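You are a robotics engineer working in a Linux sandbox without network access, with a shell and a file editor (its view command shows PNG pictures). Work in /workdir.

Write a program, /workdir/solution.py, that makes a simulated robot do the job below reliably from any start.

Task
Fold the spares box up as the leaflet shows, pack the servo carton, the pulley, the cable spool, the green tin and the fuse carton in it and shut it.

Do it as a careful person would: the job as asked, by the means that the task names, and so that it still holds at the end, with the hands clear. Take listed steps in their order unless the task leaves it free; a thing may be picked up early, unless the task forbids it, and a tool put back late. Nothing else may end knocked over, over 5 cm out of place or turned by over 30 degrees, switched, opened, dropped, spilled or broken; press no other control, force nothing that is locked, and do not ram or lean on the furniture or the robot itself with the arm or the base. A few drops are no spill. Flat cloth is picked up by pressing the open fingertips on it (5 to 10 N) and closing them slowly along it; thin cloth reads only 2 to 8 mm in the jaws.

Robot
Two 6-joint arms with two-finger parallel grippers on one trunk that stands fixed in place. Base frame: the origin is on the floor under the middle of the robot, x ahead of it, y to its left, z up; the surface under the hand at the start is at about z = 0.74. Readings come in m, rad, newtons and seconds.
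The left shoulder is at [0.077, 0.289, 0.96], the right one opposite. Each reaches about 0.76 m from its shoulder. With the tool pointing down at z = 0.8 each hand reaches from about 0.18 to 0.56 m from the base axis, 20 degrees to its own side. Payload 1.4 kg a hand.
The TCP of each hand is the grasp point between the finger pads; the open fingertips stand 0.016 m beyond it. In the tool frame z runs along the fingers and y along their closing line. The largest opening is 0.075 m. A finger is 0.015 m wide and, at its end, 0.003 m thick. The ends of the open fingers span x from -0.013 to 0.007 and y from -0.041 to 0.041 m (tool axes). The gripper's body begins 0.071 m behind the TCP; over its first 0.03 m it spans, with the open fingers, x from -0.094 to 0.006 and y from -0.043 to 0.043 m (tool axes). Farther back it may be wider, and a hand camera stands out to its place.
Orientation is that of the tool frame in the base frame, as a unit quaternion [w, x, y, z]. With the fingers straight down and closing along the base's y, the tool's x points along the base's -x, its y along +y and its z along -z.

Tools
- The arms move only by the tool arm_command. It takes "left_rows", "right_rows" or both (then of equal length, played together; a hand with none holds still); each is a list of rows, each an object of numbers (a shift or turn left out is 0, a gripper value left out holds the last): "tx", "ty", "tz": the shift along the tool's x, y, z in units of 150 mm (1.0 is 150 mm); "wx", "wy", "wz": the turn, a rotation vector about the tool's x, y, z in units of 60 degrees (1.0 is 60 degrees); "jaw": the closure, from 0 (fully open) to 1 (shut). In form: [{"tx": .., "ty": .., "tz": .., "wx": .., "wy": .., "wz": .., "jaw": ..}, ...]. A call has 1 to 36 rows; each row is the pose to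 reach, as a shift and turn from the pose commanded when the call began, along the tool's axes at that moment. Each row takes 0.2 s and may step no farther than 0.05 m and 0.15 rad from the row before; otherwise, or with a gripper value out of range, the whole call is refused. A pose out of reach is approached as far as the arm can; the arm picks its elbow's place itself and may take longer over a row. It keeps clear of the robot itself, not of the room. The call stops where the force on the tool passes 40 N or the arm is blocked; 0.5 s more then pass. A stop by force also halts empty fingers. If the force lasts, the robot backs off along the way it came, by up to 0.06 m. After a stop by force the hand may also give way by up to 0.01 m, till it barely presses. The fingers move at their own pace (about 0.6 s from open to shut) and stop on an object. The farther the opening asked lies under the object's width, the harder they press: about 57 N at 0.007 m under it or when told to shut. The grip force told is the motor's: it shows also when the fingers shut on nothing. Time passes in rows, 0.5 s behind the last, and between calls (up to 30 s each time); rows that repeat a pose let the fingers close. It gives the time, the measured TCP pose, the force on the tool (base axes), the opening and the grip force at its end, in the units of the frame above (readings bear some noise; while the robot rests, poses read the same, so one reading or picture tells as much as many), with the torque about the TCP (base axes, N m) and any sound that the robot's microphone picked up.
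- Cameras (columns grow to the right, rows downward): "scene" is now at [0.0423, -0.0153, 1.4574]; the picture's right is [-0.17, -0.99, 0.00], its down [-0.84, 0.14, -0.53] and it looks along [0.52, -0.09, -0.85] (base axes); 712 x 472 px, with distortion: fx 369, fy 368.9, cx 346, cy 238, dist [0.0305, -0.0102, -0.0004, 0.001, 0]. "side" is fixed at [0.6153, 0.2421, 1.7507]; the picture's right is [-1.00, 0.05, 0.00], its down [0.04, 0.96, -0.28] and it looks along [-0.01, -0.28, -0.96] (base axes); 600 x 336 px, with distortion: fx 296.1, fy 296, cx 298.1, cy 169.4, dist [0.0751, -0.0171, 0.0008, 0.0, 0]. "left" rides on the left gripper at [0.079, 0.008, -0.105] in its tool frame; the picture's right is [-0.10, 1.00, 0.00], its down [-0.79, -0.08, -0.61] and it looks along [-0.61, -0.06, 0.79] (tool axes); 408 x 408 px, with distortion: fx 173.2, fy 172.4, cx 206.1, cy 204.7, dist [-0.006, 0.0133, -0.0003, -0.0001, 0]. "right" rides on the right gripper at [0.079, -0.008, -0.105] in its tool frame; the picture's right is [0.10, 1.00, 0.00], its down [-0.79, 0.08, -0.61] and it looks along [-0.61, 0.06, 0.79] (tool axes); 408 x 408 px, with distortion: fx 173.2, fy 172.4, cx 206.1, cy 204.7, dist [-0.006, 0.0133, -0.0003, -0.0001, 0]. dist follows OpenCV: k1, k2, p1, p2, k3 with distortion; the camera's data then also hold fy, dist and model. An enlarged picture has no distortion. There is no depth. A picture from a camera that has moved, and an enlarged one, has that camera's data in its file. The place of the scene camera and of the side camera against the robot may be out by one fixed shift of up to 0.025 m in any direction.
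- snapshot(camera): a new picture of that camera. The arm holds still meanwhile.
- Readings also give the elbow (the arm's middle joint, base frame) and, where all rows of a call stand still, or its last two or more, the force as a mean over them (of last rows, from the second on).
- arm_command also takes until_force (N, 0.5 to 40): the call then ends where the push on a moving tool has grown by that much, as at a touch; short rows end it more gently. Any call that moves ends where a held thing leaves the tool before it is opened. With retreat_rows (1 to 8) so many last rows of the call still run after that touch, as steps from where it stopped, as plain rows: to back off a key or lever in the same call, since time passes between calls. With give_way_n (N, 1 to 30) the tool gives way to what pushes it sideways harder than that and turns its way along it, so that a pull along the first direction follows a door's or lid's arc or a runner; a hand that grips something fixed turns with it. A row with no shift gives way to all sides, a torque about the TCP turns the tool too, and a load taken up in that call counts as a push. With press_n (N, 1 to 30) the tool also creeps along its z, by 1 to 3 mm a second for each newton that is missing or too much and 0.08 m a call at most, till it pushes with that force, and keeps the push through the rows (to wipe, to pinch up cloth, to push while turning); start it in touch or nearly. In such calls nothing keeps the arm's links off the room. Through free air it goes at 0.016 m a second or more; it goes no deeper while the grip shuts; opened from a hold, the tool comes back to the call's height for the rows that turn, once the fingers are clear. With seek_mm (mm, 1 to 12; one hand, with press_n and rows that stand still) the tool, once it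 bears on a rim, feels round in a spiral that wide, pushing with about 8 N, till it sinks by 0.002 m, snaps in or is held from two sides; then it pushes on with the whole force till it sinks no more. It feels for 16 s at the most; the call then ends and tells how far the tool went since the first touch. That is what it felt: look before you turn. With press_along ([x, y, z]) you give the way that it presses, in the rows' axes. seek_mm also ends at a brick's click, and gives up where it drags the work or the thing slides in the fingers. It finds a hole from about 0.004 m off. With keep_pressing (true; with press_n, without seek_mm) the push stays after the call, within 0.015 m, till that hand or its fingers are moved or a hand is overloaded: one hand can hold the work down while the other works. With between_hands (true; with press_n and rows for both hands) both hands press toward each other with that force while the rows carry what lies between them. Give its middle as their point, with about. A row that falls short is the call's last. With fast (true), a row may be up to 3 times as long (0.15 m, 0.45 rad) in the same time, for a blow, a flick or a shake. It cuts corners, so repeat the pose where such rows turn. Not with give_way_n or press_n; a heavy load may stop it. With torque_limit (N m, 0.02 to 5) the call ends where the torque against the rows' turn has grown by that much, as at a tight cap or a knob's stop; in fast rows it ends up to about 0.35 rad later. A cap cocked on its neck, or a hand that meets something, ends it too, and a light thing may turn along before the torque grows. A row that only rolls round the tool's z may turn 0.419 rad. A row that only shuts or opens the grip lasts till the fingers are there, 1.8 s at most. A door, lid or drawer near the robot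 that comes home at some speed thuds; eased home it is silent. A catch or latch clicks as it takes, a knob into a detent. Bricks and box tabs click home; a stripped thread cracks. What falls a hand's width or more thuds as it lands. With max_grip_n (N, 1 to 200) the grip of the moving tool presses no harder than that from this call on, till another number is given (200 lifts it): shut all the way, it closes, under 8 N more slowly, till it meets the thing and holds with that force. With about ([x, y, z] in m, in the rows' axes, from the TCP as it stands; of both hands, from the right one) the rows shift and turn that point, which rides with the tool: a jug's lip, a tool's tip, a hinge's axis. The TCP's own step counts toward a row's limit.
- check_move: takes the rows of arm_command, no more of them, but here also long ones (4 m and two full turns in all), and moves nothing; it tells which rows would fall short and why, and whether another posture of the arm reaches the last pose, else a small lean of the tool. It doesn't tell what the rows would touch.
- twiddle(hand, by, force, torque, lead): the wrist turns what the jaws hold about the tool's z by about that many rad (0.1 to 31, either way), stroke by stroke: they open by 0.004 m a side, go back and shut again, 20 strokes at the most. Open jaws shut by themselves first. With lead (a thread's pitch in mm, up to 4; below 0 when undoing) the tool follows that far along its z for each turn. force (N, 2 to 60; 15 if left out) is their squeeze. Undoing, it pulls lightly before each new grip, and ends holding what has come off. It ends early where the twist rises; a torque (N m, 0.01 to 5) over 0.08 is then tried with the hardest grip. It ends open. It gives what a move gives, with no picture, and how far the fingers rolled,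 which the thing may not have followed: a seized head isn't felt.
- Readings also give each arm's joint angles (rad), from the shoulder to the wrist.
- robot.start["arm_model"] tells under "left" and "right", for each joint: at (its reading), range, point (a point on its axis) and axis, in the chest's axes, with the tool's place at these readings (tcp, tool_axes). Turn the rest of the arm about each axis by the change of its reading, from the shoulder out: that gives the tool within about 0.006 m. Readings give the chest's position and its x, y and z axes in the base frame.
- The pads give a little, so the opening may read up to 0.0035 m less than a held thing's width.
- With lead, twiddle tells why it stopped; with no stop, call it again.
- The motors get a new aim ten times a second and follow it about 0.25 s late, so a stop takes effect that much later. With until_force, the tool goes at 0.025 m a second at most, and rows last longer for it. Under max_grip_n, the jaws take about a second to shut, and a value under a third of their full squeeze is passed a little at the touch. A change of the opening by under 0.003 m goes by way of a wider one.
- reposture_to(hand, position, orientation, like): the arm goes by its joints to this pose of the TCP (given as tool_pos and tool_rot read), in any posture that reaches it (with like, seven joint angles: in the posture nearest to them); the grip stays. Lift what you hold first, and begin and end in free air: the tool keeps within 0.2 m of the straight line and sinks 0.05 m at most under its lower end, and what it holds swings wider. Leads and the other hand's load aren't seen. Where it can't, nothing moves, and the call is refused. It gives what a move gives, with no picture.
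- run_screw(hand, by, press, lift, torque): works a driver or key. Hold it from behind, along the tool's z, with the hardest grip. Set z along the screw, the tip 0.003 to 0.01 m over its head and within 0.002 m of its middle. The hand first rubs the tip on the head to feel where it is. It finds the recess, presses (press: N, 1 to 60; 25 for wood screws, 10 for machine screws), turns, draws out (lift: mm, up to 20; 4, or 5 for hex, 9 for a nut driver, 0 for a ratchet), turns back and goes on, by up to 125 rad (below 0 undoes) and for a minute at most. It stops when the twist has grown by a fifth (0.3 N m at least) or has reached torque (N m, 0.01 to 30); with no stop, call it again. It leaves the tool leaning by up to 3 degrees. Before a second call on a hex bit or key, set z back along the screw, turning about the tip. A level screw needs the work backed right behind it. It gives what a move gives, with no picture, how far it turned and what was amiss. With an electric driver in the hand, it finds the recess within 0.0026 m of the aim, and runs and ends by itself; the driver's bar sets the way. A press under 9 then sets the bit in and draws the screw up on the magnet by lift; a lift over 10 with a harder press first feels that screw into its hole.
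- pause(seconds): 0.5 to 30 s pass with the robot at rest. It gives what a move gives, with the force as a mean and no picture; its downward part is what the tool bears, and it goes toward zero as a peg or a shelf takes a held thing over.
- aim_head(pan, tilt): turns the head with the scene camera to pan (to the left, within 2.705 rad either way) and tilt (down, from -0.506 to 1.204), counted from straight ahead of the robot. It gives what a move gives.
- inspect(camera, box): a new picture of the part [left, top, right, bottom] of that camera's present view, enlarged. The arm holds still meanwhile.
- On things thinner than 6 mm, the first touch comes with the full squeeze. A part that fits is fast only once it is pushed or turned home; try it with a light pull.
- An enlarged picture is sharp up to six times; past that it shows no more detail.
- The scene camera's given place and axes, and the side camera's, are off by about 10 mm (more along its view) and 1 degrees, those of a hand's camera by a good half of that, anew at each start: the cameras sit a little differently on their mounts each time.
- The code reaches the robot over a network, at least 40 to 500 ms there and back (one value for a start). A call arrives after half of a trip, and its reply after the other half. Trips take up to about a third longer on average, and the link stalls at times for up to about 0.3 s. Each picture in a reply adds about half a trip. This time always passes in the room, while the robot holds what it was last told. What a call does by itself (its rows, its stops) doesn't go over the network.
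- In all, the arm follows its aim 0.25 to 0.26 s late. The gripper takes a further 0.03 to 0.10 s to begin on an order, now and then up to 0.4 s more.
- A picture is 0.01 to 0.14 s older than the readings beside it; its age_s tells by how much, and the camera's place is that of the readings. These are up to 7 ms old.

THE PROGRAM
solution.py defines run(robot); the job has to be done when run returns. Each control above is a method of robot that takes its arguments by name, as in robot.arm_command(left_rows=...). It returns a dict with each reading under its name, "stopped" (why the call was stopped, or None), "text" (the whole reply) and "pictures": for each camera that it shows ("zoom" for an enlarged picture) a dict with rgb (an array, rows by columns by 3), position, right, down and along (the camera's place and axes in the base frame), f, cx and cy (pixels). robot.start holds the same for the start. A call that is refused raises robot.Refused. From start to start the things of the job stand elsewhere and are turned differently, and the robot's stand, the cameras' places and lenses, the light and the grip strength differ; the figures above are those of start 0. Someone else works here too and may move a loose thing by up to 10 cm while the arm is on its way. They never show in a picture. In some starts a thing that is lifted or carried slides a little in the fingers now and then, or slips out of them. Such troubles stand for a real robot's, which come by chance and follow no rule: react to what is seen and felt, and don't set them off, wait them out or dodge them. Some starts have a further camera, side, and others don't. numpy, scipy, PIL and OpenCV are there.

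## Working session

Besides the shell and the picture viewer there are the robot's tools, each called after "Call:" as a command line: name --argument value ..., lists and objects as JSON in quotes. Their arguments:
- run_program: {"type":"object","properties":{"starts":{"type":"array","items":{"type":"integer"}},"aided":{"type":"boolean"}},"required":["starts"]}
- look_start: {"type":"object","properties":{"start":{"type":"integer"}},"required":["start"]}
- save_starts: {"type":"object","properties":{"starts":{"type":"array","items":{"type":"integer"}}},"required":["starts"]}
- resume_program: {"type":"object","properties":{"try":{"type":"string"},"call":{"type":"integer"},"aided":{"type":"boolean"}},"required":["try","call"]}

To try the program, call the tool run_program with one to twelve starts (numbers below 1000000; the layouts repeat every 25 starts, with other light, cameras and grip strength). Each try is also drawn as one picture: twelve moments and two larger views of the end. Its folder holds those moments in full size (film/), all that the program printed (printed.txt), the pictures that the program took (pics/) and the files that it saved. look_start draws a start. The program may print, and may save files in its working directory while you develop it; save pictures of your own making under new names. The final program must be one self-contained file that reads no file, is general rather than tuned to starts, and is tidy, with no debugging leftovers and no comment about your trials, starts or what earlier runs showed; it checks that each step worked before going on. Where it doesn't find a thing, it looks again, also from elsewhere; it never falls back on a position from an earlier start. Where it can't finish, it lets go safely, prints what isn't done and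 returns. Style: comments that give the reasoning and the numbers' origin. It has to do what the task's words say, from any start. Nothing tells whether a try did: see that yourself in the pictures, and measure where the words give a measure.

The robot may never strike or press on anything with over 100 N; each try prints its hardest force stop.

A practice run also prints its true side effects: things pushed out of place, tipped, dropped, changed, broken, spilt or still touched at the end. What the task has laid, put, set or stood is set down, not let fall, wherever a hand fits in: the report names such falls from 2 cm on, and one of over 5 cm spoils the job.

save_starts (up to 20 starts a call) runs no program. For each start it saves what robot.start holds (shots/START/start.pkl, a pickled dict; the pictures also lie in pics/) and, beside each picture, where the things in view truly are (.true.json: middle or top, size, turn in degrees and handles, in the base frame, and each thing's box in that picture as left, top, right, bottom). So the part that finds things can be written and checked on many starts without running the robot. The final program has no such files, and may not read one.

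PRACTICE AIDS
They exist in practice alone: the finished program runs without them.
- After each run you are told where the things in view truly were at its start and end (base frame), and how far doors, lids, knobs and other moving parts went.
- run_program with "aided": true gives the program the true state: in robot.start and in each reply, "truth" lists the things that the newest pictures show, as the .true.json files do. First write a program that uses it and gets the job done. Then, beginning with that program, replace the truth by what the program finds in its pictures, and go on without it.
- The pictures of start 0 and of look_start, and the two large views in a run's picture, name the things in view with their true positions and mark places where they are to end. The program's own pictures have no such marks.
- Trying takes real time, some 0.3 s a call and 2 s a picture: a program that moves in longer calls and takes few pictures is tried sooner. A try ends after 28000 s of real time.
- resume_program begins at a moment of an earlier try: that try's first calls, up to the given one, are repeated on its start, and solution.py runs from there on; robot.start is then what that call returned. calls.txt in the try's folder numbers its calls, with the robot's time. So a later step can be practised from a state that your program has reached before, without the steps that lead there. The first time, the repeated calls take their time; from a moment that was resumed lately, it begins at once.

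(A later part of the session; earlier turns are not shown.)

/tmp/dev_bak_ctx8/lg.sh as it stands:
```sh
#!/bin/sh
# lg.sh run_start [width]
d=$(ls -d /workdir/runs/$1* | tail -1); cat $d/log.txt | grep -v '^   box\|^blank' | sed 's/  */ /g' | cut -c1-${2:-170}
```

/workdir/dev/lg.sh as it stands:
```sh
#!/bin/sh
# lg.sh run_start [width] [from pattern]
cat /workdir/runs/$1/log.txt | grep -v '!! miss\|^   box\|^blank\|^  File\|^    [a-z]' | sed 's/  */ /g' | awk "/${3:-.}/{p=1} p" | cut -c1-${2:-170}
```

```bash
cd /workdir/dev; cat p6_fold.py
```

```text
# ---------------------------------------------------------------- ways to fold
# A crease keeps half of a brief bend, and 0.6 of it once it has been held for SET seconds.
SET, KEPT = 12.0, 0.585
SIDES = ('left side', 'right side')
# The opening with which the fingers go down astride a wall.
ASTRIDE = 30.0
COMPASS = [np.array([cos(a), sin(a), 0.0]) for a in range(0, 360, 45)]


def leant(direction, deg):
    """The turn that leans an upright hand this far towards a level direction."""
    return rot(cross(UP, direction), deg)


def leans(*degrees):
    return [(0, EX)] + [(deg, direction) for deg in degrees for direction in COMPASS]


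class Straddle:
    """Hand poses for folding a flap that lies on the table, with one hand.

    The inner fingertip pins the card 'inset' mm inside the crease and the outer pad holds the
    flap's edge. Tilting the hand about the inner tip lifts the edge; nothing has to get under it.
    """

    def __init__(self, name, along, flip, pitch, inset, box=np.eye(4), press=21.0):
        self.name, self.along, self.flip, self.pitch, self.inset, self.press = name, along, flip, pitch, inset, press
        _, point, away, _ = PANELS[name]
        out = np.array([*away, 0.0])
        self.frame = box @ pose(np.array([*point, 0.0]) + along * np.abs(cross(UP, out)), np.column_stack([out, cross(UP, out), UP]))

    def moved(self, inset, box):
        return Straddle(self.name, self.along, self.flip, self.pitch, inset, box, self.press)

    def closed(self, tilt):
        """The flap lies flat against the outer pad, at 90 degrees more than the tilt."""
        return self.key(tilt, self.inset * cos(tilt) + 1.5, self.inset * cos(tilt) - 2)

    def over(self, angle, press=None):
        """The outer tip presses the flap over to this angle, half the inset away from its crease."""
        r = self.inset / 2
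        x, z = self.inset + r * cos(angle) + 1.5 * sin(angle), r * sin(angle) - 1.5 * cos(angle) - 1.5
        return self.key(math.degrees(math.atan2(z, x)), math.hypot(x, z), math.hypot(x, z) - 1.5, press, shove=3 * sin(angle))

    def key(self, tilt, opening, jaw=None, press=None, above=0.0, shove=0.0):
        """The inner tip stays put when the fingers stand 'opening' apart; jaw is what is asked of them."""
        F = self.frame
        pin = apply(F, [-self.inset, 0, CARD + 5 * abs(sin(self.pitch)) + 3 * sin(max(tilt, 0)) + above])
        R = F[:3, :3] @ rot(-EY, tilt) @ rot(EX, self.pitch) @ axes(-UP, [0, self.flip, 0])
        middle = pin + F[:3, :3] @ [cos(tilt), 0, sin(tilt)] * opening / 2
        return Key(pose(middle, R), opening if jaw is None else jaw, -(self.press if press is None else press) * UP - shove * F[:3, 0], at=pin)


def straddles(name, alongs, inset, tilt, length=None):
    for (k, along), flip, pitch in itertools.product(enumerate(alongs), (1, -1), (0, -10, 10, -20, 20)):
        s = Straddle(name, along, flip, pitch, inset)
        keys = [s.key(0, 75, above=70), s.key(-3, 75), s.key(30, 60), s.key(tilt, 20)]
        yield Way(keys + ([s.moved(min(1.45 * length, 52), np.eye(4)).over(120)] if length else []), 0.4 * abs(pitch) + k, straddle=s)


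def wall_grips(names, pitches, ys=(0, -30, 30), z=22.0):
    """Tool poses astride a side wall at which the hand's slanted edge clears the floor and the walls at its two ends."""
    for name, flip, pitch, y in itertools.product(names, (1, -1), pitches, ys):
        G = pose([PANELS[name][1][0], y, z], rot(EX, pitch) @ axes(-UP, [0, flip, 0]))
        edge = apply(G, [[-5 - 0.85 * d if d < 84 else -98, 0, -d] for d in range(0, 120, 3)])
        if (edge[:, 2] > np.where(np.abs(edge[:, 1]) > 62, 54, 8)).all():
            yield G, pitch, y


def holds(spots, sides, ys, z=22.0):
    """Ways to hold the box down: shut fingers on one of these spots, or a grip on one of these sides.

    An arm that leans far out is too soft for the full press.
    """
    for (k, spot), (deg, direction) in itertools.product(enumerate(spots), leans(18, 32, 44)):
        for roll, press in itertools.product((0, 50, -50) if deg else range(0, 360, 45), {0: [17], 18: [17], 32: [17, 11], 44: [11]}[deg]):
            R = leant(direction, deg) @ axes(-UP, rot(UP, roll) @ direction)
            key = Key(pose([*spot, CARD + 5 * sin(deg)], R), 0, -press * UP)
            yield Way([key.raised(80), key], 0.05 * deg + 0.3 * k + (17 - press) / 2)
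    for (G, pitch, y), press in itertools.product(wall_grips(sides, (0, -15, 15, -30, 30, -42, 42), ys, z), (14, 8)):
        key = Key(G, ASTRIDE, -press * UP)
        yield Way([key.raised(70), key], 1 + 0.04 * abs(pitch) + (14 - press) / 3)


EAR_BEND = {-1: 142.0, 1: 163.0}


def ear_keys(name, rest, lean, rolls, steps):
    """Shut fingers push an ear round its crease; the side wall rests at 'rest' degrees.

    A push near the crease would tip the side inwards till the ear jams on the card below, so it
    lands 17 mm from the ear's end. Also returns how far the fingers overhang the ear on the whole.
    """
    side, (_, y), (_, away), outline = PANELS[name]
    across = PANELS[side][2][0]
    spot = [across * (HALF_W + 23), away * (max(abs(p[1]) for p in outline) - 17), CARD / 2]
    keys, overhang = [], []
    for part in np.linspace(0, 1, steps + 1):
        angle, roll = -20 + part * (EAR_BEND[away] + 20), rolls[0] + part * (rolls[1] - rolls[0])
        R = lean @ axes(-UP, [across * sin(roll), -away * cos(roll), 0])
        # The push stands the side upright as it goes.
        E = panel_poses({side: np.interp(angle, [0, 60], [rest, max(rest, 87)]), name: angle})[name]
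        push, nose = unit(E[:3, 2] * [1, 1, 0]), NOSE @ R.T
        low = nose[nose[:, 2] <= 16]
        lead = (low @ push).max()
        touch = np.average(low, axis=0, weights=np.exp(low @ push - lead)) * [1, 1, 0]
        touch += push * (lead - touch @ push)
        overhang.append((lead - (nose[:8] @ push).max()) / 16)
        keys.append(Key(pose(apply(E, spot) - touch - push * CARD / 2, R), 0, push * max(angle, 0) / EAR_BEND[away]))
    return keys, max(overhang[0] / 2.5, overhang[1] / 1.6, *overhang[2:])


def ear_pushes(name, rest):
    wall = box_points({PANELS[name][0]: 88}, [n for n in PANELS if n != PANELS[name][0]])
    for (deg, direction), first, turn in itertools.product(leans(14, 28), range(-140, 121, 20), (0, 45, 90)):
        lean, rolls = leant(direction, deg), (first, first + turn)
        keys, overhang = ear_keys(name, rest, lean, rolls, 4)
        if overhang < 0.38 and wall.query(np.concatenate([apply(key.T, NOSE) for key in keys]))[0].min() > 6:
            yield Way([keys[0].raised(60), *keys, keys[3].raised(60)], 0.1 * deg + 0.02 * turn + 15 * overhang, lean=lean, rolls=rolls)


# The front wall, its top and the inner wall are three creases in a row, and whichever bears the
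# largest moment takes all the bend. These paths come from a static model of that. A row gives a
# fingertip's y and z, the force (y, z) needed there, the hand's outward lean and its opening.
# RAISE is for the outer pad, which drags the edge upwards so that the front wall's crease goes first.
RAISE = [(-179, 5, 0, 0, 0, 66), (-168, 6, 1, 1, 0, 66), (-158, 20, 2, 3, 0, 60), (-143, 38, 2.5, 3, 0, 50),
         (-123, 55, 3, 3, 0, 40), (-99, 67, 3, 2, 0, 34), (-72, 70, 3, 0, 0, 30)]
# ROLL is for the inner tip. It keeps pushing inwards till the outer finger is low enough to catch the
# front wall, which the lean brings about sooner; then both go down astride the doubled wall.
ROLL = [(-154, 66, 0, 0, 0, 10), (-110, 76, 1, 0, 0, 40), (-76, 79, 2, -1, 6, 52), (-48, 73, 1, -2, 12, 52),
        (-37, 60, 1, -4, 12, 56), (-35, 50, 0, -6, 12, 58), (-44, 44, -1, -8, 12, 56), (-45, 36, -1, -10, 12, 46),
        (-44, 28, 0, -10, 8, 37), (-46, 19, 0, -8, 4, 32), (-66.6, 15, 0, 0, 0, 10)]
# ROLL_AGAIN is for a wall that has sprung open again, whose top and inner wall already point inwards.
# The outer tip stands it upright and keeps it so, while the inner tip comes down on the inner wall.
ROLL_AGAIN = [(-44, 58, 0, 0, 20, 75), (-7, 58, 4, 0, 20, 75), (-41, 59, 4, 0, 23, 40), (-42, 46, 4, -3, 18, 38),
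              (-45, 36, 3, -7, 12, 34), (-44, 28, 2, -9, 8, 35), *ROLL[-2:]]


def front_keys(path, x, flip, pitch):
    keys = []
    for y, z, fy, fz, lean, jaw in path:
        R = rot(EX, lean) @ rot(EY, pitch) @ axes(-UP, [flip, 0, 0])
        tip, inward = np.array([x, y, z + 5 * abs(sin(pitch))]), R[:, 1] * np.sign(R[1, 1])
        keys.append(Key(pose(tip + inward * (jaw / 2 if path is RAISE else -jaw / 2 - 1.5), R), jaw, [0, fy, fz], at=tip))
    return keys


def roll_path(angles):
    return ROLL_AGAIN if angles.get('top', 0) + angles.get('inner', 0) > 80 else ROLL


def front_ways(angles):
    for shape in itertools.product((0, -35, 35, -65, 65), (1, -1), (0, -10, 10, -20, 20)):
        up, over = front_keys(RAISE, *shape), front_keys(roll_path(angles), *shape)
        keys = [over[0].raised(40), over[0], over[len(over) // 2 - 1], over[-1].raised(70), over[-1]]
        yield Way([up[0].raised(60), up[0], up[-1]] * (angles.get('front', 0) < 27) + keys, 0.03 * abs(shape[0]) + 0.3 * abs(shape[2]), shape=shape)


def tips_down(degrees, directions):
    """Turns of a leaning hand, each with the shut fingers' points about their lowest one."""
    for deg, direction, roll in itertools.product(degrees, directions, range(0, 360, 30)):
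        R = leant(direction, deg) @ axes(-UP, [cos(roll), sin(roll), 0])
        nose = NOSE @ R.T
        lowest = np.average(nose[:8], axis=0, weights=np.exp(-2 * nose[:8, 2]))
        yield deg, R, lowest, nose - lowest


def top_presses():
    """Shut fingers on the wall top, which drives the inner wall's tabs into their slots."""
    for (deg, R, lowest, nose), x in itertools.product(tips_down((15, 30, 42), COMPASS), (-90, -45, 45, 90)):
        key = Key(pose([x, -73.5, 48] - lowest, R), 0, -15 * UP)
        # The fingers' 10 mm long ends are surest to meet the 9 mm wide top if they lie across it.
        yield Way([key.raised(45), key], 0.08 * deg + 0.3 * (10 - np.ptp(nose[nose[:, 2] < 2, 1])))


def slide_grips(angles, pitches, ys):
    """Ways to take the box along: by a side wall, or under the open fingertips while it has none."""
    tip = angles.get('floor', 0)
    names = [name for name in SIDES if angles.get(name, 0) > 55]
    keys = [(Key(tipped(tip) @ G, ASTRIDE), 0.15 * abs(pitch - tip) + 0.03 * abs(y)) for G, pitch, y in wall_grips(names, tip + np.array(pitches), ys)]
    for y, direction, pitch in () if names else itertools.product((0, 170), COMPASS[::2], pitches):
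        G = pose([0, y, CARD + 5 * abs(sin(pitch))], axes(-UP, direction) @ rot(EY, pitch))
        keys.append((Key(G, 75, -14 * UP), 0.15 * abs(pitch) + 0.02 * y))
    lid = box_points(angles, set(PANELS) - set(carried_by('lid')))
    return Ways([Way([key.raised(70), key], cost) for key, cost in keys], lid)


def viewpoints(spot, distance, sights):
    """Ways for a hand camera to look at a spot along one of these lines, or nearly.

    The spot is 12 degrees off the fingers' direction, where they hide nothing.
    """
    for (deg, direction), roll in itertools.product(leans(18, 36, 52), range(0, 360, 30)):
        R = leant(direction, deg) @ axes(-UP, [cos(roll), sin(roll), 0])
        sight = R @ [-sin(12), 0, cos(12)]
        yield Way([Key(pose(spot - distance * sight - R @ LENS, R), 75)], 30 * (1 - (sights @ sight).max()))


def tipping(G, deg):
    """The key for a grip G on a side wall when the floor is tipped so far; the table takes the back crease's moment."""
    return Key(tipped(deg) @ G, 0, -UP * deg / 18, at=np.array([G[0, 3], 121.7, 0]))


def tips(pitches, *options):
    """Ways to grip a side wall with the floor at the first of some angles, and to take it through the rest."""
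    for (k, turns), (G, pitch, y) in itertools.product(enumerate(options), wall_grips(SIDES, pitches)):
        keys = [tipping(G, deg).with_jaw(30) for deg in turns]
        yield Way([keys[0].raised(70), *keys, keys[-1].raised(70)], 4 * k + 0.05 * abs(pitch - max(turns) / 2) + 0.03 * abs(y), G=G, turns=turns)


# The lid's crease springs back with about 1.2 N at its front edge, and only the flap's friction on the inner wall
# holds it down. So the flap is left springy, and has to be bent in as the lid comes down. That takes both hands.
# The rear hand is open: its front finger swings the lid over, and then its other finger backs the back wall.
# The front hand is shut: it first keeps the box from sliding, and then pushes the flap in with its side.

def swing_rows(back, lid):
    """The rear hand's path till the lid is 19 degrees short of shut, where the wings keep the back wall up.

    A row names the panel whose outer face is pushed, and how far from its crease; then come the angles of back
    wall and lid, the force (y, z) and how far the hand is open. The finger slides towards the hinge as it goes,
    so that its friction keeps the box from tipping.
    """
    if lid < 20:
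        rises = [back + lid] + [rise for rise in (45, 60, 74, 88, 102, 116, 130) if rise > back + lid + 5]
        rows = [('lid', np.interp(rise, [60, 88, 116], [129, 88, 74]), min(rise, 90), max(rise - 90, 0),
                 -2 * sin(rise) * (rise > rises[0]), min(0, 2.5 * cos(rise)), 1) for rise in rises]
    else:
        # A lid that has been bent before gives way sooner than the back wall, and its wings would land on the
        # ears. So the finger stands the back wall up first, and wipes on from there over the lid.
        rows = [('back', 29, back, lid, 0, 0, 0.3), ('back', 30, back / 2 + 45, lid, -2.5, 0, 0.3), ('back', 32, 90, lid, -4.5, 0, 0.3),
                ('back', 42, 90, lid, -4.5, 0, 0.5), ('lid', 4, 90, lid + 3, -4.5, -2, 0.7), ('lid', 16, 90, max(lid + 6, 50), -4, -3.5, 0.9)]
    return rows + [('lid', 52, 90, 60, -2.5, -2.5, 1), corner_row(71, 2.5, 2.5)]


def corner_row(lid, push, press):
    """The rear hand astride the hinge, with one finger on the lid and one against the back wall."""
    return 'lid', None, 90, lid, -push, -press, 1


def rear_key(R, panel, reach, back, lid, fy, fz, part):
    side = np.sign(R[1, 1])
    # The hand opens as far as it can with its lower finger 9 mm off the table when the lid is shut.
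    opening = part * min(75, -39 * side / R[2, 1])
    nose = NOSE[NOSE[:, 2] >= -16]
    first, second = (np.c_[nose[:, 0], s * (np.maximum(s * nose[:, 1], 0) + opening / 2), nose[:, 2]] for s in (-side, side))
    L = panel_poses({'back': back, 'lid': lid})[panel]
    lead = first @ R.T @ L[:3, 2]
    touch = np.average(first, axis=0, weights=np.exp(lead - lead.max()))
    spot = apply(L, [0, PANELS[panel][1][1] + (reach or 0) - touch[2], 0])
    if reach is None:
        spot += L[:3, 1] * (HALF_D + CARD / 2 - spot[1] - ((second[:8] - touch) @ R[1]).min()) / L[1, 1]
    return Key(pose((spot - R @ touch) * [0, 1, 1], R), opening, [0, fy, fz], at=spot * [0, 1, 1])


def overhang(R, way):
    """How much further the shut fingers' side that faces this way along y reaches for each mm above their end."""
    ahead = way * NOSE @ R[1]
    return (ahead[NOSE[:, 2] == -20].max() - ahead[:8].max()) / 20


def turns_of_hand(*degrees):
    for (deg, direction), roll in itertools.product(leans(*degrees), range(0, 360, 15)):
        yield deg, leant(direction, deg) @ axes(-UP, [cos(roll), sin(roll), 0])


def rear_ways(angles):
    rows, standing = swing_rows(angles['back'], angles.get('lid', 0)), box_points(angles)
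    for deg, R in turns_of_hand(22, 29, 36, 44):
        across = R[:, 1] * np.sign(R[1, 1])
        # A finger that overhangs would press the open lid down.
        if across[2] < -0.33 and across[1] * min(75, -39 / across[2]) > 45 and overhang(R, -1) < 0.05:
            keys = [rear_key(R, *row) for row in (rows[0], rows[2], rows[-4], corner_row(78, 6, 9), corner_row(91, 0, 7))]
            start = Key(pose(12 * EY) @ keys[0].T, keys[0].jaw)
            if (standing.query(hand_balls(np.array([start.T, start.raised(50).T]), start.jaw))[0] - HAND_BALLS[:, 3]).min() > 0:
                yield Way([start.raised(50), *keys, keys[-1].raised(60)], 0.05 * deg + 6 * abs(across[0]) + (68 - across[1] * keys[-1].jaw) / 8, R=R)


def front_key(R, y, z, push=0.0):
    """The front hand with its fingers' end reaching to y and down to z."""
    end = NOSE[:8] @ R.T
    return Key(pose([0, y - end[:, 1].max(), z - end[:, 2].min()], R), 0, push * EY)


def stop_key(R, gap=0.0, push=0.0):
    """The front hand against the front wall, leaning out of the lid's way."""
    return front_key(rot(EX, 17) @ R, -HALF_D - CARD / 2 - gap, 28, push)


def pushers(path):
    """The flap's edge slides down an upright finger, but would jam on one that slopes away from it."""
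    for deg, R in turns_of_hand(9, 17, 25, 33):
        stop = stop_key(R)
        if abs(overhang(R, 1)) < 0.11 and (path.query(hand_balls(stop.T, 0))[0] - HAND_BALLS[:, 3]).min() > 0:
            yield Way([stop.raised(80), stop, front_key(R, -97, 56), front_key(R, -61, 54, 6)], 0.05 * deg + 20 * abs(overhang(R, 1)), R=R)


EARS = tuple(f'{hand} {end} ear' for end in ('front', 'back') for hand in SIDE)
TUCKS = ('left wing', 'right wing', 'flap')
# The angles that each move is expected to leave; those of exactly 90 degrees are held by the tabs.
LEAVES = {**{name: {name: 80} for name in SIDES}, **{name: {name: 88} for name in EARS}, **{name: {name: 95} for name in TUCKS[:2]},
          'flap': {'flap': 56}, 'top': {'top': 25}, 'front': dict.fromkeys(('front', 'top', 'inner', *SIDES, *EARS[:2]), 90),
          'back': {'floor': 33, 'back': 0}, 'floor': {'floor': 0, 'back': 33}, 'lid': {'back': 90, 'lid': 90}}


def plan_step(name, angles):
    """The Step for a move when the box's creases stand at these angles."""
    walls, nothing = box_points(angles), box_points({})
    if name in SIDES:
        return Step(Ways(straddles(name, (0,), 24, 34, 45), box_points(angles, [name])), *[{**angles, name: a} for a in (0, 60, 120)])
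    if name in EARS:
        side = PANELS[name][0]
        across, away = PANELS[side][2][0], PANELS[name][2][1]
        spots = [(-across * x, -away * y) for x, y in ((40, 30), (0, 30), (70, -10), (-40, 40))]
        spots += [(x, y) for x in (-60, 60) for y in (-120, 110, 200)]
        return Step(Ways(ear_pushes(name, angles[side]), box_points(angles, [name])), angles,
                    helps=[Ways(holds(spots, [s for s in SIDES if s != side], (0, -35, 35)), walls)])
    if name == 'top':
        return Step(Ways(straddles(name, (0, -25, 25, -92, 92), 19, 37), box_points(angles, ['top', 'inner'])), angles)
    if name == 'front':
        spots = [(x, y) for y in (35, 15, 50) for x in (0, -40, 40, -75, 75)]
        return Step(Ways(front_ways(angles), box_points(angles, ['front', 'top', 'inner', *EARS[:2]])), angles, {**angles, 'front': 70},
                    helps=[Ways(holds(spots, SIDES, (35, 10)), walls), Ways(top_presses(), box_points({**angles, **LEAVES[name]}), slice(-1, None))])
    if name == 'back':
        # The tray stays tipped if it keeps 29 degrees or more; it keeps 0.45 of what it is given, and sags a little.
        ways = tips(range(20, 61, 8), (0, 42, 84, 44), (0, 38, 76, 40))
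        return Step(Ways(ways, nothing), *[{**angles, 'floor': a, 'back': 0} for a in (0, 42, 84)])
    if name in TUCKS:
        alongs = (0, -40, 40) if name == 'flap' else (205, 220, 190)
        return Step(Ways(straddles(name, alongs, 32, 34, None if name == 'flap' else 37), box_points(angles, [name])), angles)
    if name == 'floor':
        return Step(Ways(tips((0, 15, 30, 45), (angles['floor'], 0)), nothing), angles, {**angles, **LEAVES[name]})
    lids = [{**angles, 'back': min(rise, 90), 'lid': max(rise - 90, 0)} for rise in (70, 100, 120, 130, 140, 150)]
    return Step(Ways(rear_ways(angles), nothing), angles, *lids, helps=[Ways(pushers(box_points(angles, also=lids[1:])), nothing)])
```

```bash
cd /workdir/dev; sed -n 278,350p p7_job.py; grep -n "def lidlog" -A32 d0.py
```

```text
        def easiest():
            choices = {name: step.choose(self.rig, self.room, self.box) for name, step in steps.items()}
            # The box fills up as it is packed, so there the hardest thing goes first.
            self.move = (min if names[0] in THINGS else max)(names, key=lambda name: choices[name].score if choices[name] else -np.inf)
            return choices[self.move]

        choice = easiest()
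        # The flat blank has nothing to grip, so it is slid as little as may be.
        flat = all(self.angles.get(side, 0) <= 55 for side in SIDES)
        if choice is None or choice.score < (3 if flat or self.move in THINGS else EASY):
            ahead, then = dict(self.angles), []
            for group in [] if flat else [names] + [group for group in later if group[0] in LEAVES][:2]:
                then += [plan_step(name, ahead) for name in group if group is not names]
                for done in group:
                    ahead.update(LEAVES.get(done, {}))
            slides = (Shifts if flat else Slides)(self.rig, self.room, self.box, self.angles, slide_grips(self.angles, (0, -30, 30), (0,)))
            path, scores = best_place(self.rig, self.room, slides, list(steps.values()), then, 0.1 if flat else 0.004)
            if path is not None and (choice is None or (scores.min() if self.move in THINGS else scores.max()) > choice.score + 2):
                self.slide(path)
                choice = easiest()
        if choice is None:
            raise Failed(f'no hand can get at the {self.move}')
        log('==', self.move, choice.hand, round(choice.score), 'cost', round(choice.way.cost, 1), [(round(w.cost, 1), w.keys[1].jaw) for w in choice.helps], 't', round(self.rig.reply['time_s']))
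        return choice

    def work(self):
        """Does all moves. After a failure the hands are cleared and the box is measured anew."""
        lost, chores = False, {'things': self.get_ready, 'count': self.count_things, 'tray': self.put_back_tray}
        while self.pending():
            try:
                if lost:
                    self.clear()
                    self.relocate()
                    lost = False
                self.move = self.pending()[0][0]
                if self.move in chores:
                    chores[self.move]()
                else:
                    self.do(self.next_move())
                self.done.add(self.move)
                keep(self.move.replace(' ', '_'), self)
            except Failed as failure:
                self.failures[self.move], lost = self.failures.get(self.move, 0) + 1, True
                if self.move in THINGS:
                    self.done.discard('things')
                log('FAILED', failure, changes(self.rig.reply))
                if self.failures[self.move] > PATIENCE:
                    raise

    def withdraw(self):
        """Leaves the place in order, however far the job has got."""
        for tidy in (self.clear, self.put_back_tray, self.clear) if self.room else ():
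            try:
                tidy()
            except Failed as failure:
                print(f'While clearing up, {failure}.')

    def do(self, choice):
        name = self.move
        if name in SIDES:
            self.crease(name, choice, 45, 77.5, 145)
        elif name in TUCKS:
            # The wings have to go in by themselves, which takes a rest of 86 degrees; the flap is to stay springy.
            self.crease(name, choice, *((35.2, 47, 0) if name == 'flap' else (36.2, 86, 165)))
            self.rise(choice.hand, 150)
            self.measure_shape(choice.hand)
        elif name in EARS:
            self.ear(name, choice)
        elif name in THINGS:
            self.pack(name, choice)
        elif name == 'top':
            self.crease(name, choice, 50.4, 22)
        else:
78:def lidlog(j,h,tag):
79-    g=j.rig;a=g[h];I=inverse(j.box)
80-    r=g.robot.inspect(camera=h,box=[40,40,368,368]);t=truth_of(r)
81-    if 'lid' not in t or 'flap' not in t and 'lid flap' not in t or tag in('low','off','home','left','later'):
82-        look(g,'scene',apply(j.box,[0,20,60]),260);t={**truth_of(g.reply),**t}
83-    o=''
84-    if 'spares box' in t:
85-        b=t['spares box'];Bt=on_table(b['centre'][0]*1000,b['centre'][1]*1000,b['yaw']);o+=' box'+ints([*apply(I,Bt[:3,3])[:2],wrap(b['yaw']-yaw_of(j.box)),b['tilt']])
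86-    P=lambda n,k: apply(I,np.array(t[n][k])*1000)
87-    if 'back wall' in t: o+=' b%.1f'%t['back wall']['now']
88-    if 'lid' in t: o+=' l%.1f hinge'%t['lid']['now']+ints(P('lid','pivot')[1:])
89-    n=[k for k in t if k.endswith('flap')]
90-    if n:
91-        p,c=P(n[0],'pivot'),P(n[0],'centre');d=unit((c-p)*[0,1,1]);N=apply(I@a.at,NOSE[:8]);push=np.array([0,-d[2],d[1]]);q=N[(N@push).argmax()]
92-        o+=' f%.1f at'%t[n[0]]['now']+ints(p[1:])+' tip'+ints((p+35.2*d)[1:])+' r%.0f gap%.1f'%((q-p)@d,-(q-p)@push-1.5)
93-    log(CALLS[0],tag,'at'+ints(apply(I,a.at[:3,3])[1:]),'lag'+ints(I[:3,:3]@(a.key.T-a.at)[:3,3]),'F'+ints((I[:3,:3]@a.force)[1:]),o,(g.reply['stopped'] or '')[:60])
```

```bash
cd /workdir/dev; ./lg.sh 071_start34 200 '^== lid' | head -60
```

```text
== lid right 20 cost 0.9 [(np.float64(1.2), 0)] t 1469
shut (0 -9 4) (-0 -4 -9) (9 -5 -2) (-1 1 -10) {'back': 35, 'lid': 0, 'flap': 61}
 fit left 755 1.0 lbe89(1) b29(1) lw94(2) l3(2)
531 swing at(275 69) lag(-1 -2 2) F(-1 0) box(6 12 -1 0) l-0.8 hinge(126 26) f61.8 at(247 102) tip(245 137) r-33 gap22.4 
533 swing at(247 98) lag(-1 1 6) F(0 -1) box(6 8 -1 0) l0.4 hinge(118 32) f61.8 at(222 130) tip(214 164) r-35 gap13.2 
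535 swing at(206 128) lag(-1 2 6) F(1 1) box(6 8 -1 0) l3.2 hinge(110 39) f61.8 at(183 162) tip(165 192) r-39 gap-0.4 
537 swing at(156 132) lag(-1 4 0) F(1 0) box(6 8 -1 0) l6.1 hinge(100 44) f61.7 at(135 183) tip(108 206) r-46 gap-27.0 
539 swing at(117 121) lag(0 3 -1) F(1 1) box(6 9 -1 0) b83.6 l6.9 hinge(90 46) f61.7 at(89 189) tip(58 206) r-55 gap-47.8 
541 swing at(96 110) lag(0 2 1) F(2 0) box(6 9 -1 0) b90.7 l10.8 hinge(85 46) f61.7 at(56 187) tip(22 197) r-63 gap-63.9 
543 swing at(86 98) lag(1 -4 0) F(3 2) box(6 8 -1 0) b90.7 l20.8 hinge(84 46) f61.7 at(32 180) tip(-3 184) r-66 gap-77.4 
547 swing at(70 88) lag(1 -3 1) F(1 3) box(6 8 -1 0) b90.7 l37.0 hinge(84 46) 
549 swing at(57 64) lag(3 11 -5) F(-0 3) box(6 9 -1 0) b90.7 l59.8 hinge(85 46) f61.7 at(-40 117) tip(-70 97) r-53 gap-102.4 
551 swing at(46 54) lag(2 -2 4) F(2 2) box(6 8 -1 0) b90.7 l73.6 hinge(84 46) f62.0 at(-53 85) tip(-78 60) r-49 gap-96.3 
553 lower 71 0 at(45 54) lag(2 -2 4) F(2 2) box(6 8 -1 0) b90.7 l73.6 hinge(84 46) f62.0 at(-53 85) tip(-78 60) r-49 gap-96.2 
559 ready at(44 56) lag(-0 -0 1) F(1 0) box(6 7 -1 0) b90.7 l72.5 hinge(83 46) f62.0 at(-54 88) tip(-79 63) r-48 gap-96.0 
561 pushed at(34 65) lag(-2 9 -7) F(8 1) box(7 5 -2 0) b89.0 l68.9 hinge(82 46) f111.9 at(-50 100) tip(-52 65) r32 gap-90.8 
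565 settled at(39 63) lag(-1 5 -6) F(3 8) box(7 5 -2 0) b84.8 l74.6 hinge(85 46) f110.2 at(-48 97) tip(-48 62) r35 gap-91.2 
567 lower 82 0 at(40 62) lag(-0 3 -19) F(3 19) box(7 5 -2 0) b84.8 l74.6 hinge(86 46) f110.3 at(-48 97) tip(-48 62) r36 gap-92.6 
569 lower 82 2.5 at(41 62) lag(0 3 -19) F(5 21) box(7 5 -2 0) b84.8 l74.6 hinge(86 46) f110.3 at(-48 97) tip(-48 62) r36 gap-93.1 
571 lower 82 5 at(41 62) lag(0 2 -18) F(3 23) box(7 5 -2 0) b84.8 l74.6 hinge(86 46) f110.3 at(-48 97) tip(-48 62) r37 gap-93.5 
574 off at(41 63) lag(1 2 -6) F(-0 3) box(7 5 -2 0) b84.7 l73.5 hinge(86 46) f64.4 at(-47 100) tip(-72 75) r-37 gap-92.8 
579 ready at(42 62) lag(1 1 -4) F(-0 8) box(6 5 -2 0) b84.8 l74.0 hinge(86 46) f64.4 at(-48 98) tip(-74 74) r-43 gap-92.2 
581 pushed at(35 64) lag(-0 8 -7) F(5 7) box(7 5 -2 0) b90.5 l66.1 hinge(81 46) f112.1 at(-50 103) tip(-52 68) r35 gap-91.9 
585 settled at(37 63) lag(1 6 -5) F(4 13) box(6 5 -2 0) b89.5 l67.6 hinge(82 46) f111.3 at(-50 102) tip(-52 67) r36 gap-94.1 
587 lower 82 0 at(38 61) lag(1 5 -18) F(6 21) box(6 5 -2 0) b88.9 l68.9 hinge(82 46) f111.0 at(-50 101) tip(-52 66) r36 gap-94.8 
589 lower 82 2.5 at(39 61) lag(1 4 -18) F(4 26) box(6 5 -2 0) b88.6 l69.4 hinge(82 46) f110.8 at(-50 100) tip(-50 65) r40 gap-93.3 
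591 lower 82 5 at(39 60) lag(1 4 -17) F(5 28) box(6 5 -2 0) b87.7 l71.0 hinge(83 46) f110.5 at(-50 99) tip(-50 64) r40 gap-93.9 
594 off at(41 63) lag(2 3 -5) F(-0 6) box(6 5 -2 0) b87.1 l71.4 hinge(84 46) f65.2 at(-49 99) tip(-75 75) r-42 gap-92.0 
599 ready at(41 62) lag(2 2 -4) F(0 10) box(6 5 -2 0) b86.7 l72.0 hinge(84 46) f65.2 at(-49 98) tip(-76 75) r-46 gap-90.6 
601 pushed at(35 64) lag(0 8 -7) F(6 8) box(6 4 -2 0) b90.3 l66.4 hinge(80 46) f111.2 at(-51 103) tip(-53 68) r35 gap-92.5 
605 settled at(38 63) lag(1 6 -5) F(5 12) box(7 4 -2 0) b88.9 l68.4 hinge(82 46) f110.7 at(-50 102) tip(-52 67) r36 gap-94.1 
607 lower 82 0 at(38 61) lag(1 5 -18) F(5 22) box(7 4 -2 0) b88.2 l69.6 hinge(82 46) f110.7 at(-50 101) tip(-52 66) r36 gap-94.7 
609 lower 82 2.5 at(39 61) lag(1 5 -17) F(6 26) box(6 4 -2 0) b87.7 l70.5 hinge(82 46) f110.6 at(-50 100) tip(-52 65) r36 gap-95.2 
611 lower 82 5 at(41 60) lag(0 3 -16) F(5 27) box(6 4 -2 0) b85.6 l73.2 hinge(84 46) f110.2 at(-49 98) tip(-49 63) r40 gap-94.2 
614 off at(41 62) lag(2 2 -5) F(1 4) box(6 4 -2 0) b85.0 l73.6 hinge(84 46) f65.2 at(-49 98) tip(-75 74) r-43 gap-91.9 
FAILED the lid's flap would not go in lf=65 l=74 bw=85 lbe=90 box (402 17 741 178 0)
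 fit left 684 0.85 rbe84(4) lbe91(3) b47(1) f66(0) lw96(1) rw98(1) l48(1)
 fit left 776 0.98 rbe85(4) lbe91(3) b47(1) f66(0) lw96(1) rw98(1) l48(1)
place (400 -20 -160) (20) evals 5 cost 110
 fit left 189 0.74
630 holds at(-113 -31 23) lag(1 1 -1) w2.1 F(-0 -0 -0) bw=51 
631 slid 3/3 at(-91 -19 24) lag(3 1 -2) w2.1 F(-2 0 1) l=43 box (398 -31 742 -162 0) 
 fit left 197 0.94 b48(4) l44(3)
== lid right 20 cost 0.9 [(np.float64(2.2), 0)] t 1633
shut (0 -9 4) (-0 -4 -9) (-5 7 5) (0 5 -8) {'back': 47, 'lid': 48, 'flap': 66}
 fit left 202 0.99 b48(3) lw96(0) l49(4)
643 swing at(119 10) lag(-1 -0 2) F(-0 1) box(7 7 -1 0) b49.9 l42.8 hinge(112 36) 
646 swing at(102 18) lag(-3 3 4) F(4 0) box(7 7 -1 0) b66.9 l42.2 hinge(102 43) 
649 swing at(89 22) lag(-3 2 6) F(6 -1) box(7 7 -1 0) b87.8 l42.2 hinge(86 46) 
652 swing at(95 26) lag(-3 2 9) F(4 -1) box(7 7 -1 2) b89.4 l42.6 hinge(83 53) 
655 swing at(102 26) lag(-3 -2 14) F(4 -2) box(7 8 -1 3) b88.1 l42.3 hinge(83 55) 
658 swing at(108 24) lag(-2 -11 19) F(4 -1) box(6 8 -1 3) b90.5 l42.3 hinge(81 55) 
661 swing at(93 42) lag(2 -24 17) F(6 0) box(5 -8 2 10) b90.5 l42.2 hinge(60 72) 
664 swing at(86 43) lag(6 -42 14) F(10 1) box(4 -14 4 9) b90.6 l42.2 hinge(54 71) 
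667 lower 71 0 at(86 43) lag(6 -42 14) F(10 1) box(3 -15 4 9) b90.6 l42.2 hinge(54 71) 
 !! astray 670 left (29 -37 32) (-1 6 -2)
674 ready at(77 47) lag(0 0 0) F(2 1) box(6 -50 7 3) b66.2 l40.4 hinge(45 47) stopped in row 2 (left hand): the arm was blocked (hand on s
676 pushed at(39 62) lag(7 4 -5) F(8 3) box(1 2 14 2) b90.7 l69.1 hinge(77 46) f71.4 at(-52 100) tip(-75 74) r-33 gap-97.0 
678 settled at(46 65) lag(0 0 0) F(1 2) box(-2 8 14 0) b88.7 l68.8 hinge(83 46) f65.2 at(-45 101) tip(-70 77) r-42 gap-93.1 stopped in row 2 (left hand): the arm was blocked (hand on s
680 lower 82 0 at(42 62) lag(10 1 -19) F(6 14) box(-2 8 14 0) b90.7 l67.4 hinge(82 46) f66.1 at(-47 100) tip(-72 75) r-36 gap-94.8 
```

```bash
cd /workdir/runs; for d in 070_* 071_*; do echo "$d $(grep -m1 '^shut' $d/log.txt | cut -c1-70)"; awk '/^shut/{n++} n==1' $d/log.txt | sed 's/  */ /g' | awk '/ off /{exit} /settled|lower 82/' | sed 's/hinge([^)]*)//; s/ gap.*//; s/^[0-9]* //' | cut -c1-125; done
```

```text
070_start0 shut (0 -9 4) (-0 -4 -9) (1 -9 -4) (4 4 -8) {'back': 35, 'lid': 0, 'fl
settled at(40 58) lag(-1 3 -1) F(1 1) box(-2 -4 -1 0) b88.7 l74.8  f112.0 at(-63 87) tip(-61 52) r36
lower 82 0 at(41 50) lag(-1 2 -6) F(2 6) box(-2 -4 -1 0) b87.8 l81.1  f110.1 at(-66 74) tip(-61 39) r43
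lower 82 2.5 at(43 44) lag(-0 -0 -1) F(1 5) box(-2 -3 -1 0) b86.6 l86.6  f101.5 at(-66 63) tip(-63 28) r32
070_start12 shut (0 -9 4) (-0 -4 -9) (9 -5 -2) (-1 1 -10) {'back': 29, 'lid': 0, '
settled at(38 61) lag(-1 5 -4) F(4 5) box(6 -14 3 0) b89.3 l69.1  f110.1 at(-70 99) tip(-72 64) r33
lower 82 0 at(39 58) lag(-1 5 -15) F(6 13) box(6 -14 3 0) b88.9 l70.4  f109.4 at(-71 97) tip(-71 62) r40
lower 82 2.5 at(43 50) lag(1 0 -6) F(4 11) box(5 -12 3 0) b85.9 l80.8  f105.3 at(-71 79) tip(-70 44) r33
lower 82 5 at(51 33) lag(3 -8 11) F(1 8) box(3 -2 2 0) b88.1 l94.5  f84.9 at(-68 40) tip(-68 5) r8
070_start13 shut (1 9 -5) (5 -5 -7) (7 7 3) (2 2 -10) {'back': 37, 'lid': 0, 'flap
settled at(42 57) lag(4 5 -4) F(4 5) box(-9 -2 1 0) b90.0 l67.7  f109.8 at(-57 101) tip(-59 66) r38
lower 82 0 at(42 55) lag(5 4 -15) F(5 12) box(-9 -2 1 0) b90.5 l67.4  f109.7 at(-58 100) tip(-58 65) r44
lower 82 2.5 at(38 55) lag(4 8 -14) F(6 10) box(-8 -4 1 0) b90.5 l67.9  f111.5 at(-61 99) tip(-61 64) r44
lower 82 5 at(39 53) lag(4 8 -13) F(7 13) box(-8 -4 1 0) b90.5 l68.0  f111.4 at(-62 99) tip(-62 64) r45
070_start20 shut (1 -9 3) (-3 -3 -9) (7 -7 0) (2 2 -10) {'back': 30, 'lid': 0, 'fl
settled at(38 63) lag(1 5 -3) F(1 8) box(9 6 -4 0) b89.4 l69.9  f112.3 at(-51 97) tip(-49 62) r38
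lower 82 0 at(38 62) lag(2 6 -16) F(4 26) box(9 6 -4 0) b89.6 l70.0  f112.4 at(-51 96) tip(-49 61) r38
lower 82 2.5 at(38 60) lag(1 5 -14) F(4 25) box(9 6 -4 0) b89.6 l70.0  f112.4 at(-51 96) tip(-49 61) r40
lower 82 5 at(39 59) lag(1 4 -14) F(4 28) box(8 6 -4 0) b89.5 l70.1  f112.3 at(-51 96) tip(-49 61) r41
070_start22 shut (0 -9 5) (-0 -5 -9) (7 -7 -3) (-2 2 -10) {'back': 33, 'lid': 0, '
settled at(41 56) lag(-1 4 -4) F(2 7) box(-12 -8 2 0) b90.0 l68.0  f107.6 at(-63 100) tip(-67 65) r34
lower 82 0 at(44 34) lag(-0 1 5) F(1 6) box(-12 -7 1 0) b87.0 l90.9  f88.2 at(-71 52) tip(-73 17) r13
070_start3 shut (-4 -7 6) (-4 -4 -8) (6 -6 -4) (-3 3 -9) {'back': 28, 'lid': 0, '
settled at(51 46) lag(-1 4 -1) F(2 3) box(14 -5 1 0) b89.8 l71.3  f117.2 at(-63 93) tip(-59 58) r61
lower 82 0 at(56 45) lag(0 -1 -9) F(6 16) box(12 -4 -0 0) b85.1 l75.8  f119.5 at(-59 93) tip(-52 59) r74
lower 82 2.5 at(55 40) lag(0 1 -5) F(4 14) box(12 -4 -0 0) b85.8 l80.3  f114.1 at(-63 81) tip(-57 46) r62
lower 82 5 at(55 38) lag(0 1 -3) F(3 15) box(12 -4 1 0) b86.0 l81.9  f112.9 at(-64 76) tip(-57 42) r65
070_start5 shut (0 -9 4) (-0 -4 -9) (7 -7 -3) (-2 2 -10) {'back': 23, 'lid': 0, '
settled at(39 60) lag(-0 5 -3) F(2 5) box(4 -16 2 0) b87.5 l71.2  f112.7 at(-71 98) tip(-69 63) r46
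lower 82 0 at(40 47) lag(0 4 -4) F(3 9) box(3 -15 2 0) b86.1 l82.3  f106.4 at(-75 75) tip(-73 40) r36
lower 82 2.5 at(40 45) lag(0 4 -2) F(2 9) box(3 -15 2 0) b86.1 l82.8  f105.8 at(-75 74) tip(-73 39) r36
070_start7 shut (0 -9 4) (-0 -4 -9) (7 -7 -3) (-2 2 -10) {'back': 34, 'lid': 0, '
settled at(39 60) lag(-0 4 -2) F(2 5) box(-3 -21 4 0) b89.4 l69.6  f112.3 at(-78 98) tip(-76 63) r46
lower 82 0 at(40 48) lag(-0 3 -5) F(2 10) box(-3 -21 4 0) b85.9 l81.5  f107.8 at(-81 77) tip(-77 42) r43
lower 82 2.5 at(44 41) lag(-0 -1 2) F(2 6) box(-3 -16 4 0) b86.8 l88.3  f89.7 at(-79 59) tip(-83 24) r6
070_start9 
071_start26 shut (0 -9 4) (-0 -4 -9) (7 -7 -3) (-2 2 -10) {'back': 32, 'lid': 0, '
settled at(38 62) lag(-1 5 -5) F(3 8) box(3 -14 3 0) b89.4 l68.2  f112.5 at(-69 101) tip(-69 66) r40
lower 82 0 at(39 60) lag(-1 5 -17) F(3 19) box(3 -14 3 0) b89.5 l67.8  f112.7 at(-69 102) tip(-69 67) r43
lower 82 2.5 at(39 60) lag(-1 4 -17) F(5 22) box(3 -14 3 0) b89.5 l67.8  f112.7 at(-68 102) tip(-68 67) r43
lower 82 5 at(39 59) lag(-1 4 -16) F(4 24) box(3 -14 3 0) b89.5 l67.9  f112.7 at(-68 102) tip(-68 67) r44
071_start27 shut (0 -9 4) (-0 -4 -9) (7 -7 0) (3 3 -9) {'back': 27, 'lid': 0, 'fla
settled at(37 60) lag(-0 6 -3) F(1 5) box(-5 -2 -1 0) b87.4 l72.0  f117.5 at(-57 97) tip(-53 62) r49
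lower 82 0 at(40 48) lag(0 3 -4) F(1 9) box(-5 1 -1 0) b86.1 l82.9  f112.4 at(-60 74) tip(-52 40) r49
lower 82 2.5 at(40 47) lag(0 3 -4) F(2 12) box(-5 1 -1 0) b86.1 l83.0  f112.3 at(-60 73) tip(-52 39) r49
lower 82 5 at(41 47) lag(0 2 -4) F(1 14) box(-5 1 -1 0) b86.1 l83.1  f112.3 at(-60 73) tip(-52 39) r49
071_start29 shut (0 -9 5) (-0 -5 -9) (7 -7 -3) (-2 2 -10) {'back': 31, 'lid': 0, '
settled at(41 54) lag(0 4 -3) F(3 6) box(2 -5 2 0) b88.8 l71.5  f111.3 at(-62 95) tip(-60 60) r48
lower 82 0 at(43 42) lag(0 2 -4) F(3 11) box(2 -4 2 0) b86.3 l83.9  f104.7 at(-66 71) tip(-62 36) r43
lower 82 2.5 at(43 41) lag(0 2 -3) F(2 13) box(2 -4 2 0) b86.3 l84.2  f104.4 at(-66 70) tip(-62 35) r42
lower 82 5 at(43 41) lag(0 2 -2) F(3 15) box(2 -4 2 0) b86.3 l84.6  f104.0 at(-66 69) tip(-62 34) r42
071_start31 shut (0 -9 5) (-0 -5 -9) (-3 -9 -3) (-4 4 -8) {'back': 29, 'lid': 0, '
settled at(41 55) lag(-1 5 -4) F(3 7) box(-2 -3 -0 0) b89.5 l69.6  f112.8 at(-60 98) tip(-58 63) r49
lower 82 0 at(43 41) lag(-1 2 -3) F(4 8) box(-2 -3 -0 0) b86.2 l83.5  f104.1 at(-64 72) tip(-62 37) r40
lower 82 2.5 at(45 37) lag(0 0 1) F(2 10) box(-1 -1 -0 0) b86.6 l86.9  f99.4 at(-64 63) tip(-62 28) r33
071_start33 shut (-2 -9 4) (-3 -3 -9) (5 -8 -3) (0 3 -10) {'back': 28, 'lid': 0, '
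settled at(45 56) lag(-1 1 -1) F(4 2) box(12 13 -2 0) b85.9 l78.1  f107.5 at(-45 86) tip(-43 51) r35
lower 82 0 at(45 46) lag(-0 1 -4) F(5 7) box(12 13 -2 0) b86.4 l85.0  f107.3 at(-49 68) tip(-44 33) r37
lower 82 2.5 at(45 45) lag(-1 1 -4) F(7 12) box(12 13 -2 0) b86.5 l85.2  f107.2 at(-49 67) tip(-45 32) r32
lower 82 5 at(45 45) lag(-1 1 -3) F(6 14) box(12 13 -2 0) b86.5 l85.2  f107.1 at(-49 67) tip(-45 32) r33
071_start34 shut (0 -9 4) (-0 -4 -9) (9 -5 -2) (-1 1 -10) {'back': 35, 'lid': 0, '
settled at(39 63) lag(-1 5 -6) F(3 8) box(7 5 -2 0) b84.8 l74.6  f110.2 at(-48 97) tip(-48 62) r35
lower 82 0 at(40 62) lag(-0 3 -19) F(3 19) box(7 5 -2 0) b84.8 l74.6  f110.3 at(-48 97) tip(-48 62) r36
lower 82 2.5 at(41 62) lag(0 3 -19) F(5 21) box(7 5 -2 0) b84.8 l74.6  f110.3 at(-48 97) tip(-48 62) r36
lower 82 5 at(41 62) lag(0 2 -18) F(3 23) box(7 5 -2 0) b84.8 l74.6  f110.3 at(-48 97) tip(-48 62) r37
071_start35 shut (0 -9 5) (-0 -5 -9) (9 -5 -1) (0 2 -10) {'back': 20, 'lid': 0, 'f
settled at(42 53) lag(-1 4 -2) F(2 4) box(-13 -6 0 0) b87.3 l73.9  f111.4 at(-63 93) tip(-61 58) r47
lower 82 0 at(43 45) lag(-0 2 -7) F(3 10) box(-13 -6 0 0) b85.8 l80.7  f107.9 at(-65 80) tip(-63 45) r43
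lower 82 2.5 at(43 42) lag(-0 2 -4) F(1 12) box(-13 -6 0 0) b86.1 l82.6  f105.7 at(-67 74) tip(-63 39) r46
lower 82 5 at(48 28) lag(0 -3 11) F(1 8) box(-14 -1 0 0) b87.5 l95.1  f84.3 at(-65 40) tip(-67 5) r7
071_start36 shut (-2 -9 4) (-3 -3 -9) (7 -7 -3) (-2 2 -10) {'back': 32, 'lid': 0, 
settled at(42 58) lag(1 4 -2) F(4 6) box(9 -6 1 0) b87.2 l72.9  f112.3 at(-61 95) tip(-61 60) r37
lower 82 0 at(43 46) lag(0 3 -4) F(4 13) box(9 -6 2 0) b86.1 l82.8  f106.4 at(-66 74) tip(-64 39) r35
lower 82 2.5 at(43 45) lag(0 3 -3) F(4 16) box(9 -6 2 0) b86.2 l83.1  f106.1 at(-67 73) tip(-63 38) r40
lower 82 5 at(43 45) lag(0 3 -3) F(5 18) box(9 -6 2 0) b86.1 l83.3  f106.0 at(-67 73) tip(-64 38) r40
071_start39 shut (0 -9 4) (-0 -4 -9) (7 -7 -3) (-2 2 -10) {'back': 40, 'lid': 0, '
settled at(38 61) lag(0 6 -4) F(4 5) box(-5 -1 -1 0) b87.9 l71.6  f113.0 at(-57 97) tip(-57 62) r37
lower 82 0 at(39 58) lag(1 5 -15) F(5 12) box(-6 -2 -1 0) b87.8 l72.0  f112.7 at(-58 96) tip(-56 61) r44
lower 82 2.5 at(40 48) lag(1 3 -5) F(4 12) box(-6 -2 -1 0) b86.0 l81.9  f107.1 at(-62 76) tip(-57 41) r42
lower 82 5 at(40 47) lag(2 3 -4) F(3 12) box(-6 -1 -1 0) b86.1 l82.6  f106.3 at(-62 75) tip(-59 40) r36
071_start40 shut (0 -9 5) (-0 -5 -9) (9 -5 -1) (0 2 -10) {'back': 32, 'lid': 0, 'f
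settled at(42 55) lag(1 4 -3) F(3 6) box(-7 -3 0 0) b89.3 l69.6  f112.0 at(-59 98) tip(-59 63) r45
lower 82 0 at(43 43) lag(1 2 -5) F(4 12) box(-7 -2 0 0) b86.1 l82.3  f105.7 at(-62 75) tip(-60 40) r39
lower 82 2.5 at(43 42) lag(1 2 -4) F(3 12) box(-7 -2 0 0) b86.1 l82.5  f105.4 at(-62 75) tip(-60 40) r40
lower 82 5 at(43 42) lag(1 2 -3) F(3 13) box(-7 -2 0 0) b86.1 l82.8  f105.2 at(-62 74) tip(-60 39) r40
071_start41 shut (0 -9 4) (-0 -4 -9) (7 -7 -3) (-2 2 -10) {'back': 37, 'lid': 0, '
settled at(37 62) lag(-0 6 -5) F(2 4) box(-5 -11 1 0) b87.8 l69.5  f113.3 at(-64 102) tip(-64 67) r41
lower 82 0 at(37 59) lag(-1 6 -16) F(3 14) box(-5 -11 1 0) b88.1 l69.7  f112.9 at(-65 101) tip(-65 66) r43
lower 82 2.5 at(39 57) lag(-1 5 -14) F(5 13) box(-5 -11 1 0) b86.9 l71.9  f112.4 at(-65 98) tip(-65 63) r42
lower 82 5 at(42 45) lag(1 1 -2) F(1 11) box(-6 -7 1 0) b86.2 l83.4  f105.2 at(-68 72) tip(-66 37) r34
071_start42 shut (-2 -9 4) (-3 -3 -9) (7 -7 -3) (-2 2 -10) {'back': 32, 'lid': 0, 
settled at(40 59) lag(-1 6 -4) F(3 3) box(2 -19 3 0) b87.5 l71.1  f113.5 at(-73 99) tip(-73 64) r40
lower 82 0 at(40 56) lag(-2 6 -15) F(6 9) box(2 -19 3 0) b87.8 l70.9  f113.3 at(-74 98) tip(-72 63) r48
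lower 82 2.5 at(41 55) lag(-2 5 -14) F(6 12) box(2 -19 3 0) b87.8 l71.0  f113.2 at(-74 98) tip(-72 63) r49
lower 82 5 at(43 48) lag(-3 3 -6) F(3 11) box(2 -18 4 0) b85.7 l79.4  f110.3 at(-75 83) tip(-73 48) r42
```

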